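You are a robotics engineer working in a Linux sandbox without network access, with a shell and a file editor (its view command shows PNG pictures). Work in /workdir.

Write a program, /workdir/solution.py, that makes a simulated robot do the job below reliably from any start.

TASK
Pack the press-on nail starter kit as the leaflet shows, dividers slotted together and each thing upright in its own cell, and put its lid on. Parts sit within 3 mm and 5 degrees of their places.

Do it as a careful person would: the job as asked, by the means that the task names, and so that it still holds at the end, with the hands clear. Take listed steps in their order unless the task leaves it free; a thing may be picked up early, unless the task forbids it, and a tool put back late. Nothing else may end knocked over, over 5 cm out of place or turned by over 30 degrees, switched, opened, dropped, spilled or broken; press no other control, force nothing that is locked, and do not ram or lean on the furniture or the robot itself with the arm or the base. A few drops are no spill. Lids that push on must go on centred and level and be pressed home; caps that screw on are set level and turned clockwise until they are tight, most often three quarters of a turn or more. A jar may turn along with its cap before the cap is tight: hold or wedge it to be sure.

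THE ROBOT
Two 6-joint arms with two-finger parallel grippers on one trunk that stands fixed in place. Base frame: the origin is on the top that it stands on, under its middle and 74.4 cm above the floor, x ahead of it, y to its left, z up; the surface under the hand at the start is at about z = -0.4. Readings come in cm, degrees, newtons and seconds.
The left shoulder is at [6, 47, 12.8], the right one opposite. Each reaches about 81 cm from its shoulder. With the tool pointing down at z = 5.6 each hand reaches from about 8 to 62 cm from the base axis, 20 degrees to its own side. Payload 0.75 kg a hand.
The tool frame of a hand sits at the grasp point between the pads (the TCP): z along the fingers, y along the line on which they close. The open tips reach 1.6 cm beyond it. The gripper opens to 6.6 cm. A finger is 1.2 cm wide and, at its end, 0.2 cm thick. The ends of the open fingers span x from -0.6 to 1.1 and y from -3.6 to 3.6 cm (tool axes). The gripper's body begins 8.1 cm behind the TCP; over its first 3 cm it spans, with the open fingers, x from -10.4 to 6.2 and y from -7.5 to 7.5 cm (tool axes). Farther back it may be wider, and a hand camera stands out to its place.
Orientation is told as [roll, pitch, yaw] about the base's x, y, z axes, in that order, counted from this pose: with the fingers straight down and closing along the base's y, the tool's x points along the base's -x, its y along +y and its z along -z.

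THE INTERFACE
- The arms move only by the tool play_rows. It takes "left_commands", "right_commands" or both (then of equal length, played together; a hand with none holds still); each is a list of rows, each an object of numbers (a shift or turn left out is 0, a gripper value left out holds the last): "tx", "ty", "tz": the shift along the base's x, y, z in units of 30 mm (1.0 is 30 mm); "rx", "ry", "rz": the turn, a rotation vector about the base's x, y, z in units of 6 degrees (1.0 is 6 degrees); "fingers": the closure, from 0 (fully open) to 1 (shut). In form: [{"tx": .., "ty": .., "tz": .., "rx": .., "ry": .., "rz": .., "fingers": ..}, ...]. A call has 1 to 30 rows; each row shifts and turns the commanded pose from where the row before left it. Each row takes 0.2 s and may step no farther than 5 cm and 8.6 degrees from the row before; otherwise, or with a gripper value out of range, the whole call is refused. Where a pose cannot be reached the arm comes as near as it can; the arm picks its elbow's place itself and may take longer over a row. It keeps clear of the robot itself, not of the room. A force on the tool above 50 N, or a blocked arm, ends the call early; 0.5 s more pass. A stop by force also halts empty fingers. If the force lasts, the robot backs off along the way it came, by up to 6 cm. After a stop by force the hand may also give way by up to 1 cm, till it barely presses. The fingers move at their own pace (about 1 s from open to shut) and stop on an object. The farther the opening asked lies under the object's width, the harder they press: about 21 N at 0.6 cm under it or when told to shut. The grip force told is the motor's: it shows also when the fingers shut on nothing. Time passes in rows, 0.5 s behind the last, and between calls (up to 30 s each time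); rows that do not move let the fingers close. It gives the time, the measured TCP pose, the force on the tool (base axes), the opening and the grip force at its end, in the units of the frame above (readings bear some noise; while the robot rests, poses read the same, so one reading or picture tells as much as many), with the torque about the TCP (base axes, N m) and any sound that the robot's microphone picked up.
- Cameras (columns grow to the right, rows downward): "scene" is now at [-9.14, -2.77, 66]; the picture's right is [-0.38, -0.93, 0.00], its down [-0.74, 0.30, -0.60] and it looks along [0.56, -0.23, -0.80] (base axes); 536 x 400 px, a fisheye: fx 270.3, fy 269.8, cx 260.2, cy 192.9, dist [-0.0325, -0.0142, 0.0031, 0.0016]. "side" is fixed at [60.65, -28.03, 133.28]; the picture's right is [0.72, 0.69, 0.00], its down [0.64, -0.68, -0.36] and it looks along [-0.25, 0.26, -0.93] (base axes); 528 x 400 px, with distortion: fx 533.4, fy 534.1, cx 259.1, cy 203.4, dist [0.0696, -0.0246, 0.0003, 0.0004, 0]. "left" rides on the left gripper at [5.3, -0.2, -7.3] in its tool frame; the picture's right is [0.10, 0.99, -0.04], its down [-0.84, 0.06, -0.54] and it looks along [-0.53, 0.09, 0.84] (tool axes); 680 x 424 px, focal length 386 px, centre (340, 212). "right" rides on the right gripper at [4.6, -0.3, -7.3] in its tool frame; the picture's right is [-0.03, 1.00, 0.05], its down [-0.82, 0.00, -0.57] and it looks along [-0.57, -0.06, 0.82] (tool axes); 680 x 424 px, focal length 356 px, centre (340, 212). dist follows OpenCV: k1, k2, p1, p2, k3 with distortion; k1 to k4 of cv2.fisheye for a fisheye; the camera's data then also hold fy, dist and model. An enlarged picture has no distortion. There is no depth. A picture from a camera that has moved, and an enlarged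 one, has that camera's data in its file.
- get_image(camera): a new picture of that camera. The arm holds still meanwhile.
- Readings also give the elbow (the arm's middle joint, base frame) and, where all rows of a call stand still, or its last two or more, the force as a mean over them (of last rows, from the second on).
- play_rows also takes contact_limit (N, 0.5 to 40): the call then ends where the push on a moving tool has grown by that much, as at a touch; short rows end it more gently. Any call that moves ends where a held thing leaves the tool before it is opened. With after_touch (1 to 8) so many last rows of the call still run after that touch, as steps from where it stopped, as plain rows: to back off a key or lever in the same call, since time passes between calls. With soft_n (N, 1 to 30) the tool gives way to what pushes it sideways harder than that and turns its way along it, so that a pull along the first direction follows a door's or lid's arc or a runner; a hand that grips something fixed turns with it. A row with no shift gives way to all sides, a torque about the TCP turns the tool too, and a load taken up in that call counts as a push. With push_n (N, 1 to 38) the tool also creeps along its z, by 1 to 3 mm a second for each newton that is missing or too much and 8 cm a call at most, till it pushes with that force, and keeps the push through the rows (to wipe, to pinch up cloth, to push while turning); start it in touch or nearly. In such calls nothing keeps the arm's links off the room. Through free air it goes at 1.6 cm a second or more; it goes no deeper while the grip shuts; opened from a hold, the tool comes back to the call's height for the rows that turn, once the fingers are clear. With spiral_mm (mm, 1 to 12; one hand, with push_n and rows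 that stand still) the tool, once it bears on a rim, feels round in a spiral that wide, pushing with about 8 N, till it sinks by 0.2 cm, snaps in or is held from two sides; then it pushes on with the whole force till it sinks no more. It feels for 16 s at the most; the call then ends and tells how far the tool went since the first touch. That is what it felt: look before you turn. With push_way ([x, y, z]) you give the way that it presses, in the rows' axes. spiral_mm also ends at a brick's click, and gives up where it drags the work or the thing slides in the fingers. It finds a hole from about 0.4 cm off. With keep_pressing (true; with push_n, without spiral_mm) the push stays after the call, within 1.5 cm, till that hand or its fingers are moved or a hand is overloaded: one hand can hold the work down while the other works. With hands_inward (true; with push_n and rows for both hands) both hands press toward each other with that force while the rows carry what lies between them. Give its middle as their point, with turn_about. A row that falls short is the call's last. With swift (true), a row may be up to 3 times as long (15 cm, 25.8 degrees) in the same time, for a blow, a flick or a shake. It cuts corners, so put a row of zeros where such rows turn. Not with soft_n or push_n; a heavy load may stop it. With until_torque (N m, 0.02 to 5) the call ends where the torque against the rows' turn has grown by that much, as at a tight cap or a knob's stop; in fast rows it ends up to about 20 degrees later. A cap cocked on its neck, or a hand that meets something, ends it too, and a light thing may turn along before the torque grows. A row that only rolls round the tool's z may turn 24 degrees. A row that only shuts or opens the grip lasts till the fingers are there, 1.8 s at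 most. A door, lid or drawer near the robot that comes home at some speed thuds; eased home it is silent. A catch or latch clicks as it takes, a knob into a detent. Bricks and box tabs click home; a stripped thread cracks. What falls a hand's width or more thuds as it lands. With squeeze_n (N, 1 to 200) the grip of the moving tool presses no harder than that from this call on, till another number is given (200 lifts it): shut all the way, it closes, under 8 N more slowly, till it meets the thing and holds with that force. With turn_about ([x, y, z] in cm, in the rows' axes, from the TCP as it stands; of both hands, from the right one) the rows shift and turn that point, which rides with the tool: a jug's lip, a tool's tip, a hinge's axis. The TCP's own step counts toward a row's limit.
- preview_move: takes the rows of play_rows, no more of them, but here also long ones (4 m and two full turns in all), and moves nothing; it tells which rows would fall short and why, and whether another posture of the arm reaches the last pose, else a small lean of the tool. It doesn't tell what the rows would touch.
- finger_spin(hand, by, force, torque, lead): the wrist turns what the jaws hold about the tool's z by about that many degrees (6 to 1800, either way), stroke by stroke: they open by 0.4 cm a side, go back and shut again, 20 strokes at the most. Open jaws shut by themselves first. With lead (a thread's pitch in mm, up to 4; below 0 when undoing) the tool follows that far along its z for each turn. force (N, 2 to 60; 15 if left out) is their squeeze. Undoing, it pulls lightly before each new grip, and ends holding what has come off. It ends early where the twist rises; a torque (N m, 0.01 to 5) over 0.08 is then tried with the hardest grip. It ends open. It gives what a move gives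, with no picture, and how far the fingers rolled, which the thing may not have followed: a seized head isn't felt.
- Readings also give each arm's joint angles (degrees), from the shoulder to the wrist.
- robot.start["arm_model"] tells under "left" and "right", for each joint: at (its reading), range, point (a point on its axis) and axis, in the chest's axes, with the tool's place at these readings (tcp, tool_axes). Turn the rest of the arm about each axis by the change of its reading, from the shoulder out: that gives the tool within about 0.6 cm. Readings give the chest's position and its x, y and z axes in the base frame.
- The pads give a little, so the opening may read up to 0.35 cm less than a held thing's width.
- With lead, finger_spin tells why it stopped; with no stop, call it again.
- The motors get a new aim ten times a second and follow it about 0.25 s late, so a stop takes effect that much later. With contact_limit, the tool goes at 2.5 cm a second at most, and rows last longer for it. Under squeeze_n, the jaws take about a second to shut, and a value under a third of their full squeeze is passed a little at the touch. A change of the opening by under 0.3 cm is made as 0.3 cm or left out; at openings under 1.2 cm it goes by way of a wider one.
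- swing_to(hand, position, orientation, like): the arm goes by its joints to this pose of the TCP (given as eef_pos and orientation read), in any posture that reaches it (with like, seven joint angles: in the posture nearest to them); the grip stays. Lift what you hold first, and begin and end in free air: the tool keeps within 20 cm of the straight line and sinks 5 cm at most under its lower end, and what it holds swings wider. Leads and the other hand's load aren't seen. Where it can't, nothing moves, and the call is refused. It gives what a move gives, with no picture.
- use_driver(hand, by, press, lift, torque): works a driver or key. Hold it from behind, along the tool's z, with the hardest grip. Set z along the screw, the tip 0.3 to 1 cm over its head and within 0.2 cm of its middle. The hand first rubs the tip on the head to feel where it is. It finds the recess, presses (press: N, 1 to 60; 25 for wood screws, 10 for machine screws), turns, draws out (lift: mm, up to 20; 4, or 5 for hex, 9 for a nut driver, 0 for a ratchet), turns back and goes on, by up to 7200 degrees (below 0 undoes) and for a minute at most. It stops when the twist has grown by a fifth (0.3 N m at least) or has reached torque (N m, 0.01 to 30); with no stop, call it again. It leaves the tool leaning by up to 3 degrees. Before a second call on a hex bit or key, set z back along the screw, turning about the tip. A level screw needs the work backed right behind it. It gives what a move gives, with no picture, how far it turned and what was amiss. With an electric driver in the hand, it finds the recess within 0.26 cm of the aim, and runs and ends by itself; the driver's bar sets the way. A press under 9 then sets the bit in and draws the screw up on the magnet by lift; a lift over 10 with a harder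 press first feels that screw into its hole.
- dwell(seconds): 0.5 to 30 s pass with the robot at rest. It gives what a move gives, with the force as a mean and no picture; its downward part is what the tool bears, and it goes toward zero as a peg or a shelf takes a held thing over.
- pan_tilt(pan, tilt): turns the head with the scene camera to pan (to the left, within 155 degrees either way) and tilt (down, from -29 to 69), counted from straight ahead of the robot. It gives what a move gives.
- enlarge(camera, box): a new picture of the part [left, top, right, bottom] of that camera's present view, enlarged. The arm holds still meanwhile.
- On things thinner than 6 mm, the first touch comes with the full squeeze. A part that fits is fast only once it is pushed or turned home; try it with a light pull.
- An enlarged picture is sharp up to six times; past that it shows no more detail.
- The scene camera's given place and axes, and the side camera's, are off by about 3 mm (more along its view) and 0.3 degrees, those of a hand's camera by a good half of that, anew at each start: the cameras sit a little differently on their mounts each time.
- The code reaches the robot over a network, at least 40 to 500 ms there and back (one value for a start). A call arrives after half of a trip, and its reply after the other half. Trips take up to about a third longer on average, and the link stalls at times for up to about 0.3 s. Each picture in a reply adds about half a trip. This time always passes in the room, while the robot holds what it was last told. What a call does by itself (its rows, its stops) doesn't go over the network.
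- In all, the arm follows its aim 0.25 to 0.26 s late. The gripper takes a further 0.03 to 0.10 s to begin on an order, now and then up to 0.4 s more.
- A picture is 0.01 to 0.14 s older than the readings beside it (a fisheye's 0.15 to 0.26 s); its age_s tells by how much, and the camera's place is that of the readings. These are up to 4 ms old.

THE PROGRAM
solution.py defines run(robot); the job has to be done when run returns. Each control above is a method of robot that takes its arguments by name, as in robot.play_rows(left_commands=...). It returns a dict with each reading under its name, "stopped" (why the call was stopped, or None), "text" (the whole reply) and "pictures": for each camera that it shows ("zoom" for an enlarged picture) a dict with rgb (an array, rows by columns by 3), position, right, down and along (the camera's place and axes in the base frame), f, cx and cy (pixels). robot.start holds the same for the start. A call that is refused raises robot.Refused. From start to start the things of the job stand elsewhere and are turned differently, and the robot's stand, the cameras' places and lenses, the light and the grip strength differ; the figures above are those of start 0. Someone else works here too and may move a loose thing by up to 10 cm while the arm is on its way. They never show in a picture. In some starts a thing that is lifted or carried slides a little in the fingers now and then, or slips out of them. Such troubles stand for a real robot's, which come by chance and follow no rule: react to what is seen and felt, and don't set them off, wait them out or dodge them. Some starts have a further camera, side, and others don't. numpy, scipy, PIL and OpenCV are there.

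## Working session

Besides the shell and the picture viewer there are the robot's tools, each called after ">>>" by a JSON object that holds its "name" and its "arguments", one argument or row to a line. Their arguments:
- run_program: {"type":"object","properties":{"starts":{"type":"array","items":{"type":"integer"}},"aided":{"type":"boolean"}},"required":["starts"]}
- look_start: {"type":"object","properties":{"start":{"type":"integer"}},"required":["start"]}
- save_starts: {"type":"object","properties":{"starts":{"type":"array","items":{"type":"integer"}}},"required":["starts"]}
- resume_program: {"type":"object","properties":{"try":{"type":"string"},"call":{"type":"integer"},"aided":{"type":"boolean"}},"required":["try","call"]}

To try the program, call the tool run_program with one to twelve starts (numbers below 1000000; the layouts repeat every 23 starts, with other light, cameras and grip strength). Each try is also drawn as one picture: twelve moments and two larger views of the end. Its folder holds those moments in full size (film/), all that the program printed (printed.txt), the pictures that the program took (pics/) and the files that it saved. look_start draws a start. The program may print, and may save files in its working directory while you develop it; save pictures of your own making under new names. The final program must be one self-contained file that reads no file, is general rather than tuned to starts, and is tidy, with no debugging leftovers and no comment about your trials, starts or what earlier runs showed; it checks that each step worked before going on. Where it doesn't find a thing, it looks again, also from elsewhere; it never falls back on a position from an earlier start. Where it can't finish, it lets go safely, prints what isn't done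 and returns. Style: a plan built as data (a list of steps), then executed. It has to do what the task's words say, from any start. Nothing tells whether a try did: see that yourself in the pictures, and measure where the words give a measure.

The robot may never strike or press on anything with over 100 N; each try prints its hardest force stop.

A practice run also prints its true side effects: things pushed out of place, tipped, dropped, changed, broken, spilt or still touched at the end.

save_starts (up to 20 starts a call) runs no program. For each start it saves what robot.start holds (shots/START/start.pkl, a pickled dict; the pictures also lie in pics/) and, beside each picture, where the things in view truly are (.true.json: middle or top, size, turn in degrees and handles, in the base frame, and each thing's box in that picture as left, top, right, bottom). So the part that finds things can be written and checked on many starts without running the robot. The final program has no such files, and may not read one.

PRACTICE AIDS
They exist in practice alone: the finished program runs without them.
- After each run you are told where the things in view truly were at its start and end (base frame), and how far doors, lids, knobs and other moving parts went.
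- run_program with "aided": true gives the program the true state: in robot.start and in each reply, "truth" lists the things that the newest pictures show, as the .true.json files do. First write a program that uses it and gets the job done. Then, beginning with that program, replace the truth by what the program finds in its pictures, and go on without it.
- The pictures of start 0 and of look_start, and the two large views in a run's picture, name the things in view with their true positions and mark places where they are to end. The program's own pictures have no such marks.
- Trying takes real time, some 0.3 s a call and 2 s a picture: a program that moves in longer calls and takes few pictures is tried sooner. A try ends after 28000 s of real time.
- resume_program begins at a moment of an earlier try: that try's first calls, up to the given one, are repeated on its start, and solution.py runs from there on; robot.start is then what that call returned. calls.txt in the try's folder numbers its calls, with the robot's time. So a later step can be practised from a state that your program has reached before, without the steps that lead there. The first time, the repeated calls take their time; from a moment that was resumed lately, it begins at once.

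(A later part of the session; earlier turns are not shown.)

>>> {"name": "run_program", "arguments": {
  "starts": [2,3,4,7,9,10,11,12,13,15,16,19]
}}

```text
start 2: the program ran to its end; ended at 81 s after 49 calls; force stops 0; side effects: none; picture: runs/007_start2/film.png
truly, at the start (base frame, cm): starter kit box middle [34.3, -2.4, 2.7], turned -77.0 degrees; long divider middle [16.8, 17.9, 1.7], turned 102.0 degrees; short divider middle [22.1, 14.6, 1.7], turned 102.0 degrees; upper tier middle [30.1, -32.3, 1.7], turned 106.0 degrees; short divider middle [24.1, 26.7, 1.7], turned -78.0 degrees; short divider middle [26.5, 15.5, 1.7], turned 102.0 degrees; bow lid middle [43.1, -26.6, 2.0], turned -86.0 degrees; mini glue bottle middle [39.3, 15.3, 2.8], turned -78.0 degrees; mini oil bottle middle [31.6, 25.3, 2.8], turned -73.0 degrees; mini buffer block middle [33.9, 13.5, 2.8], turned -84.0 degrees; mini lotion bottle middle [35.5, 33.2, 2.8], turned -78.0 degrees; base coat bottle middle [37.0, 19.7, 2.8], turned 137.0 degrees; top coat bottle middle [29.1, 31.8, 2.8], turned -78.0 degrees; mini remover bottle middle [30.2, 20.1, 2.8], turned -7.0 degrees; glitter vial middle [48.7, 28.0, 2.2], turned 113.0 degrees; nail case middle [19.6, -1.7, 1.1], turned 101.0 degrees
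truly, at the end (base frame, cm): starter kit box middle [34.3, -2.4, 2.7], turned -77.0 degrees; long divider middle [16.8, 17.9, 1.7], turned 102.0 degrees; short divider middle [22.1, 14.6, 1.7], turned 102.0 degrees; upper tier middle [30.1, -32.3, 1.7], turned 106.0 degrees; short divider middle [24.1, 26.7, 1.7], turned -78.0 degrees; short divider middle [26.5, 15.5, 1.7], turned 102.0 degrees; bow lid middle [43.1, -26.6, 2.0], turned -86.0 degrees; mini glue bottle middle [39.3, 15.3, 2.8], turned -78.0 degrees; mini oil bottle middle [31.6, 25.3, 2.8], turned -73.0 degrees; mini buffer block middle [33.9, 13.5, 2.8], turned -84.0 degrees; mini lotion bottle middle [35.5, 33.2, 2.8], turned -78.0 degrees; base coat bottle middle [37.0, 19.7, 2.8], turned 137.0 degrees; top coat bottle middle [29.1, 31.8, 2.8], turned -78.0 degrees; mini remover bottle middle [30.2, 20.1, 2.8], turned -7.0 degrees; glitter vial middle [48.7, 28.0, 2.2], turned 113.0 degrees; nail case middle [19.6, -1.7, 1.1], turned 101.0 degrees
wall 75 calls 50

start 3: the program ran to its end; ended at 71 s after 48 calls; force stops 0; side effects: none; picture: runs/007_start3/film.png
truly, at the start (base frame, cm): starter kit box middle [30.6, -0.8, 2.7], turned -94.0 degrees; long divider middle [21.1, 21.7, 1.7], turned -94.0 degrees; short divider middle [25.2, 17.3, 1.7], turned -94.0 degrees; upper tier middle [36.6, -29.0, 1.7], turned 93.0 degrees; short divider middle [30.3, 28.1, 1.7], turned -94.0 degrees; short divider middle [30.3, 18.8, 1.7], turned 72.0 degrees; bow lid middle [23.9, -30.8, 2.0], turned 87.0 degrees; mini glue bottle middle [41.6, 13.4, 2.8], turned -94.0 degrees; mini oil bottle middle [37.9, 19.6, 2.8], turned 179.0 degrees; mini buffer block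 middle [34.2, 24.1, 2.8], turned 98.0 degrees; mini lotion bottle middle [42.7, 31.2, 2.8], turned -94.0 degrees; base coat bottle middle [51.1, 23.2, 2.2], turned 44.0 degrees; top coat bottle middle [36.4, 31.6, 2.8], turned -94.0 degrees; mini remover bottle middle [42.3, 25.3, 2.8], turned -94.0 degrees; glitter vial middle [36.5, 13.5, 2.8], turned -51.0 degrees; nail case middle [18.1, 3.0, 1.1], turned -87.0 degrees
truly, at the end (base frame, cm): starter kit box middle [30.6, -0.8, 2.7], turned -94.0 degrees; long divider middle [21.1, 21.7, 1.7], turned -94.0 degrees; short divider middle [25.2, 17.3, 1.7], turned -94.0 degrees; upper tier middle [36.6, -29.0, 1.7], turned 93.0 degrees; short divider middle [30.3, 28.1, 1.7], turned -94.0 degrees; short divider middle [30.3, 18.8, 1.7], turned 72.0 degrees; bow lid middle [23.9, -30.8, 2.0], turned 87.0 degrees; mini glue bottle middle [41.6, 13.4, 2.8], turned -94.0 degrees; mini oil bottle middle [37.9, 19.6, 2.8], turned 179.0 degrees; mini buffer block middle [34.2, 24.1, 2.8], turned 98.0 degrees; mini lotion bottle middle [42.7, 31.2, 2.8], turned -94.0 degrees; base coat bottle middle [51.1, 23.2, 2.2], turned 44.0 degrees; top coat bottle middle [36.4, 31.6, 2.8], turned -94.0 degrees; mini remover bottle middle [42.3, 25.3, 2.8], turned -94.0 degrees; glitter vial middle [36.5, 13.5, 2.8], turned -51.0 degrees; nail case middle [18.1, 3.0, 1.1], turned -87.0 degrees
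wall 67 calls 49

start 4: the program ran to its end; ended at 68 s after 46 calls; force stops 0; side effects: none; picture: runs/007_start4/film.png
truly, at the start (base frame, cm): starter kit box middle [38.6, -7.6, 2.2], turned -89.0 degrees; long divider middle [25.4, 18.1, 1.2], turned 96.0 degrees; short divider middle [31.1, 12.6, 1.2], turned 104.0 degrees; upper tier middle [49.2, -32.8, 1.2], turned 107.0 degrees; short divider middle [33.0, 24.2, 1.2], turned -84.0 degrees; short divider middle [34.1, 13.0, 1.2], turned 96.0 degrees; bow lid middle [36.3, -38.7, 1.5], turned 92.0 degrees; mini glue bottle middle [46.7, 11.3, 2.3], turned -84.0 degrees; mini oil bottle middle [38.3, 9.7, 2.3], turned -176.0 degrees; mini buffer block middle [38.2, 19.2, 2.3], turned 51.0 degrees; mini lotion bottle middle [44.9, 29.3, 2.3], turned -84.0 degrees; base coat bottle middle [58.0, 20.2, 1.7], turned -176.0 degrees; top coat bottle middle [38.5, 28.7, 2.3], turned -84.0 degrees; mini remover bottle middle [45.5, 23.3, 2.3], turned -84.0 degrees; glitter vial middle [47.1, 17.2, 2.3], turned 93.0 degrees; nail case middle [24.5, -13.4, 0.6], turned 74.0 degrees
truly, at the end (base frame, cm): starter kit box middle [38.6, -7.6, 2.2], turned -89.0 degrees; long divider middle [25.4, 18.1, 1.2], turned 96.0 degrees; short divider middle [31.1, 12.6, 1.2], turned 104.0 degrees; upper tier middle [49.2, -32.8, 1.2], turned 107.0 degrees; short divider middle [33.0, 24.2, 1.2], turned -84.0 degrees; short divider middle [34.1, 13.0, 1.2], turned 96.0 degrees; bow lid middle [36.3, -38.7, 1.5], turned 92.0 degrees; mini glue bottle middle [46.7, 11.3, 2.3], turned -84.0 degrees; mini oil bottle middle [38.3, 9.7, 2.3], turned -176.0 degrees; mini buffer block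 middle [38.2, 19.2, 2.3], turned 51.0 degrees; mini lotion bottle middle [44.9, 29.3, 2.3], turned -84.0 degrees; base coat bottle middle [58.0, 20.2, 1.7], turned -176.0 degrees; top coat bottle middle [38.5, 28.7, 2.3], turned -84.0 degrees; mini remover bottle middle [45.5, 23.3, 2.3], turned -84.0 degrees; glitter vial middle [47.1, 17.2, 2.3], turned 93.0 degrees; nail case middle [24.5, -13.4, 0.6], turned 74.0 degrees
wall 64 calls 47

start 7: the program ran to its end; ended at 83 s after 49 calls; force stops 0; side effects: none; picture: runs/007_start7/film.png
truly, at the start (base frame, cm): starter kit box middle [34.1, 4.7, 2.4], turned -93.0 degrees; long divider middle [22.9, 27.4, 1.4], turned 87.0 degrees; short divider middle [27.6, 22.7, 1.4], turned 95.0 degrees; upper tier middle [41.4, -20.9, 1.3], turned 84.0 degrees; short divider middle [31.0, 33.8, 1.4], turned -91.0 degrees; short divider middle [32.2, 22.4, 1.4], turned 84.0 degrees; bow lid middle [26.4, -21.4, 1.7], turned 88.0 degrees; mini glue bottle middle [40.8, 19.8, 2.5], turned -90.0 degrees; mini oil bottle middle [36.9, 31.5, 2.5], turned -91.0 degrees; mini buffer block middle [36.6, 19.4, 2.5], turned 89.0 degrees; mini lotion bottle middle [43.5, 37.4, 2.5], turned -91.0 degrees; base coat bottle middle [43.2, 30.6, 2.5], turned -67.0 degrees; top coat bottle middle [37.1, 37.5, 2.5], turned -91.0 degrees; mini remover bottle middle [38.2, 23.9, 2.5], turned -56.0 degrees; glitter vial middle [53.1, 27.6, 1.9], turned 72.0 degrees; nail case middle [21.4, 10.7, 0.8], turned 92.0 degrees
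truly, at the end (base frame, cm): starter kit box middle [34.1, 4.7, 2.4], turned -93.0 degrees; long divider middle [22.9, 27.4, 1.4], turned 87.0 degrees; short divider middle [27.6, 22.7, 1.4], turned 95.0 degrees; upper tier middle [41.4, -20.9, 1.3], turned 84.0 degrees; short divider middle [31.0, 33.8, 1.4], turned -91.0 degrees; short divider middle [32.2, 22.4, 1.4], turned 84.0 degrees; bow lid middle [26.4, -21.4, 1.7], turned 88.0 degrees; mini glue bottle middle [40.8, 19.8, 2.5], turned -90.0 degrees; mini oil bottle middle [36.9, 31.5, 2.5], turned -91.0 degrees; mini buffer block middle [36.6, 19.4, 2.5], turned 89.0 degrees; mini lotion bottle middle [43.5, 37.4, 2.5], turned -91.0 degrees; base coat bottle middle [43.2, 30.6, 2.5], turned -67.0 degrees; top coat bottle middle [37.1, 37.5, 2.5], turned -91.0 degrees; mini remover bottle middle [38.2, 23.9, 2.5], turned -56.0 degrees; glitter vial middle [53.1, 27.6, 1.9], turned 72.0 degrees; nail case middle [21.4, 10.7, 0.8], turned 92.0 degrees
wall 70 calls 50

start 9: the program ran to its end; ended at 84 s after 49 calls; force stops 0; side effects: none; picture: runs/007_start9/film.png
truly, at the start (base frame, cm): starter kit box middle [29.6, -2.6, 2.4], turned -106.0 degrees; long divider middle [21.3, 25.4, 1.4], turned 77.0 degrees; short divider middle [24.7, 20.3, 1.4], turned 77.0 degrees; upper tier middle [26.3, -27.3, 1.4], turned -95.0 degrees; short divider middle [31.5, 30.4, 1.4], turned -103.0 degrees; short divider middle [29.0, 19.3, 1.4], turned 77.0 degrees; bow lid middle [13.7, -24.9, 1.7], turned 84.0 degrees; mini glue bottle middle [40.4, 13.8, 2.5], turned -103.0 degrees; mini oil bottle middle [35.3, 26.4, 2.5], turned -94.0 degrees; mini buffer block middle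 [34.3, 14.1, 2.5], turned 95.0 degrees; mini lotion bottle middle [44.4, 31.4, 2.5], turned -103.0 degrees; base coat bottle middle [37.5, 20.2, 2.5], turned 107.0 degrees; top coat bottle middle [38.1, 32.8, 2.5], turned -103.0 degrees; mini remover bottle middle [43.1, 25.5, 2.5], turned -103.0 degrees; glitter vial middle [49.8, 21.2, 1.9], turned -106.0 degrees; nail case middle [13.7, 6.5, 0.8], turned -102.0 degrees
truly, at the end (base frame, cm): starter kit box middle [29.6, -2.6, 2.4], turned -106.0 degrees; long divider middle [21.3, 25.4, 1.4], turned 77.0 degrees; short divider middle [24.7, 20.3, 1.4], turned 77.0 degrees; upper tier middle [26.3, -27.3, 1.4], turned -95.0 degrees; short divider middle [31.5, 30.4, 1.4], turned -103.0 degrees; short divider middle [29.0, 19.3, 1.4], turned 77.0 degrees; bow lid middle [13.7, -24.9, 1.7], turned 84.0 degrees; mini glue bottle middle [40.4, 13.8, 2.5], turned -103.0 degrees; mini oil bottle middle [35.3, 26.4, 2.5], turned -94.0 degrees; mini buffer block middle [34.3, 14.1, 2.5], turned 95.0 degrees; mini lotion bottle middle [44.4, 31.4, 2.5], turned -103.0 degrees; base coat bottle middle [37.5, 20.2, 2.5], turned 107.0 degrees; top coat bottle middle [38.1, 32.8, 2.5], turned -103.0 degrees; mini remover bottle middle [43.1, 25.5, 2.5], turned -103.0 degrees; glitter vial middle [49.8, 21.2, 1.9], turned -106.0 degrees; nail case middle [13.7, 6.5, 0.8], turned -102.0 degrees
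wall 77 calls 50

start 10: the program ran to its end; ended at 86 s after 49 calls; force stops 0; side effects: none; picture: runs/007_start10/film.png
truly, at the start (base frame, cm): starter kit box middle [32.8, 3.3, 2.5], turned -85.0 degrees; long divider middle [20.5, 27.0, 1.4], turned 90.0 degrees; short divider middle [25.0, 22.7, 1.4], turned 89.0 degrees; upper tier middle [25.8, -21.0, 1.4], turned -92.0 degrees; short divider middle [29.5, 34.2, 1.4], turned -90.0 degrees; short divider middle [30.9, 22.9, 1.4], turned 94.0 degrees; bow lid middle [39.4, -20.6, 1.8], turned -88.0 degrees; mini glue bottle middle [42.1, 19.7, 2.5], turned -90.0 degrees; mini oil bottle middle [35.5, 32.0, 2.5], turned -90.0 degrees; mini buffer block middle [34.4, 20.1, 2.5], turned -35.0 degrees; mini lotion bottle middle [42.1, 38.2, 2.5], turned -90.0 degrees; base coat bottle middle [40.3, 26.1, 2.5], turned -27.0 degrees; top coat bottle middle [35.5, 38.2, 2.5], turned -90.0 degrees; mini remover bottle middle [35.7, 26.5, 2.5], turned -28.0 degrees; glitter vial middle [51.9, 27.6, 1.9], turned -105.0 degrees; nail case middle [17.9, -2.2, 0.8], turned 90.0 degrees
truly, at the end (base frame, cm): starter kit box middle [32.8, 3.3, 2.5], turned -85.0 degrees; long divider middle [20.5, 27.0, 1.4], turned 90.0 degrees; short divider middle [25.0, 22.7, 1.4], turned 89.0 degrees; upper tier middle [25.8, -21.0, 1.4], turned -92.0 degrees; short divider middle [29.5, 34.2, 1.4], turned -90.0 degrees; short divider middle [30.9, 22.9, 1.4], turned 94.0 degrees; bow lid middle [39.4, -20.6, 1.8], turned -88.0 degrees; mini glue bottle middle [42.1, 19.7, 2.5], turned -90.0 degrees; mini oil bottle middle [35.5, 32.0, 2.5], turned -90.0 degrees; mini buffer block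 middle [34.4, 20.1, 2.5], turned -35.0 degrees; mini lotion bottle middle [42.1, 38.2, 2.5], turned -90.0 degrees; base coat bottle middle [40.3, 26.1, 2.5], turned -27.0 degrees; top coat bottle middle [35.5, 38.2, 2.5], turned -90.0 degrees; mini remover bottle middle [35.7, 26.5, 2.5], turned -28.0 degrees; glitter vial middle [51.9, 27.6, 1.9], turned -105.0 degrees; nail case middle [17.9, -2.2, 0.8], turned 90.0 degrees
wall 72 calls 50

start 11: the program ran to its end; ended at 78 s after 49 calls; force stops 0; side effects: none; picture: runs/007_start11/film.png
truly, at the start (base frame, cm): starter kit box middle [31.9, -3.1, 2.7], turned -79.0 degrees; long divider middle [15.3, 15.1, 1.6], turned 104.0 degrees; short divider middle [21.0, 13.1, 1.6], turned 104.0 degrees; upper tier middle [44.9, -27.5, 1.7], turned 102.0 degrees; short divider middle [22.1, 23.9, 1.6], turned -76.0 degrees; short divider middle [23.1, 14.7, 1.6], turned 117.0 degrees; bow lid middle [33.9, -29.4, 2.0], turned 102.0 degrees; mini glue bottle middle [37.2, 13.2, 2.7], turned -76.0 degrees; mini oil bottle middle [35.0, 17.9, 2.7], turned -18.0 degrees; mini buffer block middle [29.3, 22.6, 2.7], turned -173.0 degrees; mini lotion bottle middle [33.0, 30.4, 2.7], turned -76.0 degrees; base coat bottle middle [47.8, 26.3, 2.2], turned 140.0 degrees; top coat bottle middle [26.9, 29.0, 2.7], turned -76.0 degrees; mini remover bottle middle [34.9, 24.5, 2.7], turned -38.0 degrees; glitter vial middle [30.9, 13.8, 2.7], turned 131.0 degrees; nail case middle [22.2, -13.7, 1.1], turned 114.0 degrees
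truly, at the end (base frame, cm): starter kit box middle [31.9, -3.1, 2.7], turned -79.0 degrees; long divider middle [15.3, 15.1, 1.6], turned 104.0 degrees; short divider middle [21.0, 13.1, 1.6], turned 104.0 degrees; upper tier middle [44.9, -27.5, 1.7], turned 102.0 degrees; short divider middle [22.1, 23.9, 1.6], turned -76.0 degrees; short divider middle [23.1, 14.7, 1.6], turned 117.0 degrees; bow lid middle [33.9, -29.4, 2.0], turned 102.0 degrees; mini glue bottle middle [37.2, 13.2, 2.7], turned -76.0 degrees; mini oil bottle middle [35.0, 17.9, 2.7], turned -18.0 degrees; mini buffer block middle [29.3, 22.6, 2.7], turned -173.0 degrees; mini lotion bottle middle [33.0, 30.4, 2.7], turned -76.0 degrees; base coat bottle middle [47.8, 26.3, 2.2], turned 140.0 degrees; top coat bottle middle [26.9, 29.0, 2.7], turned -76.0 degrees; mini remover bottle middle [34.9, 24.5, 2.7], turned -38.0 degrees; glitter vial middle [30.9, 13.8, 2.7], turned 131.0 degrees; nail case middle [22.2, -13.7, 1.1], turned 114.0 degrees
wall 73 calls 50

start 12: the program ran to its end; ended at 72 s after 48 calls; force stops 0; side effects: none; picture: runs/007_start12/film.png
truly, at the start (base frame, cm): starter kit box middle [34.3, 2.7, 2.6], turned -62.0 degrees; long divider middle [19.0, 24.7, 1.6], turned 101.0 degrees; short divider middle [24.4, 22.6, 1.6], turned -103.0 degrees; upper tier middle [46.4, -23.7, 1.5], turned 104.0 degrees; short divider middle [26.5, 33.3, 1.6], turned -79.0 degrees; short divider middle [27.6, 22.6, 1.6], turned 56.0 degrees; bow lid middle [35.1, -25.6, 1.9], turned 104.0 degrees; mini glue bottle middle [41.3, 21.6, 2.7], turned -79.0 degrees; mini oil bottle middle [52.1, 35.1, 2.1], turned -88.0 degrees; mini buffer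 block middle [37.3, 25.9, 2.7], turned -91.0 degrees; mini lotion bottle middle [37.9, 39.5, 2.7], turned -79.0 degrees; base coat bottle middle [34.2, 21.2, 2.7], turned -56.0 degrees; top coat bottle middle [31.6, 38.3, 2.7], turned -79.0 degrees; mini remover bottle middle [39.1, 33.5, 2.7], turned -79.0 degrees; glitter vial middle [32.6, 28.0, 2.7], turned 112.0 degrees; nail case middle [22.6, -2.4, 1.0], turned -88.0 degrees
truly, at the end (base frame, cm): starter kit box middle [34.3, 2.7, 2.6], turned -62.0 degrees; long divider middle [19.0, 24.7, 1.6], turned 101.0 degrees; short divider middle [24.4, 22.6, 1.6], turned -103.0 degrees; upper tier middle [46.4, -23.7, 1.5], turned 104.0 degrees; short divider middle [26.5, 33.3, 1.6], turned -79.0 degrees; short divider middle [27.6, 22.6, 1.6], turned 56.0 degrees; bow lid middle [35.1, -25.6, 1.9], turned 104.0 degrees; mini glue bottle middle [41.3, 21.6, 2.7], turned -79.0 degrees; mini oil bottle middle [52.1, 35.1, 2.1], turned -88.0 degrees; mini buffer block middle [37.3, 25.9, 2.7], turned -91.0 degrees; mini lotion bottle middle [37.9, 39.5, 2.7], turned -79.0 degrees; base coat bottle middle [34.2, 21.2, 2.7], turned -56.0 degrees; top coat bottle middle [31.6, 38.3, 2.7], turned -79.0 degrees; mini remover bottle middle [39.1, 33.5, 2.7], turned -79.0 degrees; glitter vial middle [32.6, 28.0, 2.7], turned 112.0 degrees; nail case middle [22.6, -2.4, 1.0], turned -88.0 degrees
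wall 63 calls 49

start 13: the program ran to its end; ended at 67 s after 47 calls; force stops 0; side effects: none; picture: runs/007_start13/film.png
truly, at the start (base frame, cm): starter kit box middle [38.7, 1.1, 2.8], turned -93.0 degrees; long divider middle [28.7, 25.3, 1.7], turned 81.0 degrees; short divider middle [32.6, 20.2, 1.7], turned 81.0 degrees; upper tier middle [25.7, -25.5, 1.7], turned -89.0 degrees; short divider middle [39.1, 31.2, 1.7], turned -99.0 degrees; short divider middle [37.2, 19.4, 1.7], turned 81.0 degrees; bow lid middle [40.5, -25.3, 2.1], turned -94.0 degrees; mini glue bottle middle [49.6, 14.3, 2.9], turned -99.0 degrees; mini oil bottle middle [42.2, 26.8, 2.9], turned -107.0 degrees; mini buffer block middle [42.0, 15.7, 2.9], turned -70.0 degrees; mini lotion bottle middle [52.6, 33.2, 2.9], turned -99.0 degrees; base coat bottle middle [45.1, 21.7, 2.9], turned 122.0 degrees; top coat bottle middle [45.9, 34.2, 2.9], turned -99.0 degrees; mini remover bottle middle [63.6, 24.0, 2.3], turned -71.0 degrees; glitter vial middle [49.3, 18.9, 2.9], turned -77.0 degrees; nail case middle [25.1, 6.5, 1.1], turned -101.0 degrees
truly, at the end (base frame, cm): starter kit box middle [38.7, 1.1, 2.8], turned -93.0 degrees; long divider middle [28.7, 25.3, 1.7], turned 81.0 degrees; short divider middle [32.6, 20.2, 1.7], turned 81.0 degrees; upper tier middle [25.7, -25.5, 1.7], turned -89.0 degrees; short divider middle [39.1, 31.2, 1.7], turned -99.0 degrees; short divider middle [37.2, 19.4, 1.7], turned 81.0 degrees; bow lid middle [40.5, -25.3, 2.1], turned -94.0 degrees; mini glue bottle middle [49.6, 14.3, 2.9], turned -99.0 degrees; mini oil bottle middle [42.2, 26.8, 2.9], turned -107.0 degrees; mini buffer block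 middle [42.0, 15.7, 2.9], turned -70.0 degrees; mini lotion bottle middle [52.6, 33.2, 2.9], turned -99.0 degrees; base coat bottle middle [45.1, 21.7, 2.9], turned 122.0 degrees; top coat bottle middle [45.9, 34.2, 2.9], turned -99.0 degrees; mini remover bottle middle [63.6, 24.0, 2.3], turned -71.0 degrees; glitter vial middle [49.3, 18.9, 2.9], turned -77.0 degrees; nail case middle [25.1, 6.5, 1.1], turned -101.0 degrees
wall 64 calls 48

start 15: the program ran to its end; ended at 80 s after 48 calls; force stops 0; side effects: none; picture: runs/007_start15/film.png
truly, at the start (base frame, cm): starter kit box middle [33.9, -5.4, 3.0], turned -104.0 degrees; long divider middle [25.6, 21.2, 1.9], turned 79.0 degrees; short divider middle [30.3, 15.8, 1.9], turned 78.0 degrees; upper tier middle [23.2, -26.6, 1.9], turned 88.0 degrees; short divider middle [36.1, 26.7, 1.9], turned -101.0 degrees; short divider middle [35.1, 14.6, 1.9], turned 72.0 degrees; bow lid middle [35.8, -30.2, 2.3], turned -98.0 degrees; mini glue bottle middle [45.9, 9.6, 3.1], turned -101.0 degrees; mini oil bottle middle [41.8, 23.3, 3.1], turned -101.0 degrees; mini buffer block middle [39.4, 12.0, 3.1], turned -20.0 degrees; mini lotion bottle middle [49.5, 28.2, 3.1], turned -101.0 degrees; base coat bottle middle [48.3, 15.4, 3.1], turned 14.0 degrees; top coat bottle middle [43.0, 29.5, 3.1], turned -101.0 degrees; mini remover bottle middle [49.1, 22.1, 3.1], turned -74.0 degrees; glitter vial middle [39.3, 17.3, 3.1], turned -151.0 degrees; nail case middle [16.0, -5.8, 1.3], turned -97.0 degrees
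truly, at the end (base frame, cm): starter kit box middle [33.9, -5.4, 3.0], turned -104.0 degrees; long divider middle [25.6, 21.2, 1.9], turned 79.0 degrees; short divider middle [30.3, 15.8, 1.9], turned 78.0 degrees; upper tier middle [23.2, -26.6, 1.9], turned 88.0 degrees; short divider middle [36.1, 26.7, 1.9], turned -101.0 degrees; short divider middle [35.1, 14.6, 1.9], turned 72.0 degrees; bow lid middle [35.8, -30.2, 2.3], turned -98.0 degrees; mini glue bottle middle [45.9, 9.6, 3.1], turned -101.0 degrees; mini oil bottle middle [41.8, 23.3, 3.1], turned -101.0 degrees; mini buffer block middle [39.4, 12.0, 3.1], turned -20.0 degrees; mini lotion bottle middle [49.5, 28.2, 3.1], turned -101.0 degrees; base coat bottle middle [48.3, 15.4, 3.1], turned 14.0 degrees; top coat bottle middle [43.0, 29.5, 3.1], turned -101.0 degrees; mini remover bottle middle [49.1, 22.1, 3.1], turned -74.0 degrees; glitter vial middle [39.3, 17.3, 3.1], turned -151.0 degrees; nail case middle [16.0, -5.8, 1.3], turned -97.0 degrees
wall 72 calls 49

start 16: the program ran to its end; ended at 77 s after 47 calls; force stops 0; side effects: none; picture: runs/007_start16/film.png
truly, at the start (base frame, cm): starter kit box middle [38.0, -13.8, 3.2], turned -81.0 degrees; long divider middle [27.8, 12.6, 2.1], turned 82.0 degrees; short divider middle [31.4, 7.0, 2.1], turned 86.0 degrees; upper tier middle [44.3, -38.4, 2.1], turned 91.0 degrees; short divider middle [36.8, 18.1, 2.1], turned -94.0 degrees; short divider middle [35.7, 7.8, 2.1], turned -58.0 degrees; bow lid middle [30.0, -38.2, 2.4], turned 87.0 degrees; mini glue bottle middle [48.2, 2.7, 3.2], turned -94.0 degrees; mini oil bottle middle [58.0, 11.4, 2.6], turned -87.0 degrees; mini buffer block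 middle [43.1, 2.7, 3.2], turned -37.0 degrees; mini lotion bottle middle [49.6, 21.1, 3.2], turned -94.0 degrees; base coat bottle middle [38.9, 8.2, 3.2], turned -127.0 degrees; top coat bottle middle [43.1, 21.6, 3.2], turned -94.0 degrees; mini remover bottle middle [49.1, 14.9, 3.2], turned -94.0 degrees; glitter vial middle [47.8, 8.1, 3.2], turned -47.0 degrees; nail case middle [22.5, -18.9, 1.5], turned 88.0 degrees
truly, at the end (base frame, cm): starter kit box middle [38.0, -13.8, 3.2], turned -81.0 degrees; long divider middle [27.8, 12.6, 2.1], turned 82.0 degrees; short divider middle [31.4, 7.0, 2.1], turned 86.0 degrees; upper tier middle [44.3, -38.4, 2.1], turned 91.0 degrees; short divider middle [36.8, 18.1, 2.1], turned -94.0 degrees; short divider middle [35.7, 7.8, 2.1], turned -58.0 degrees; bow lid middle [30.0, -38.2, 2.4], turned 87.0 degrees; mini glue bottle middle [48.2, 2.7, 3.2], turned -94.0 degrees; mini oil bottle middle [58.0, 13.7, 2.6], turned -91.0 degrees; mini buffer block middle [43.1, 2.7, 3.2], turned -37.0 degrees; mini lotion bottle middle [49.6, 21.1, 3.2], turned -94.0 degrees; base coat bottle middle [38.9, 8.2, 3.2], turned -127.0 degrees; top coat bottle middle [43.1, 21.6, 3.2], turned -94.0 degrees; mini remover bottle middle [49.1, 14.9, 3.2], turned -94.0 degrees; glitter vial middle [47.8, 8.1, 3.2], turned -47.0 degrees; nail case middle [22.5, -18.9, 1.5], turned 88.0 degrees
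wall 65 calls 48

start 19: the simulator could not run this start; take another
```

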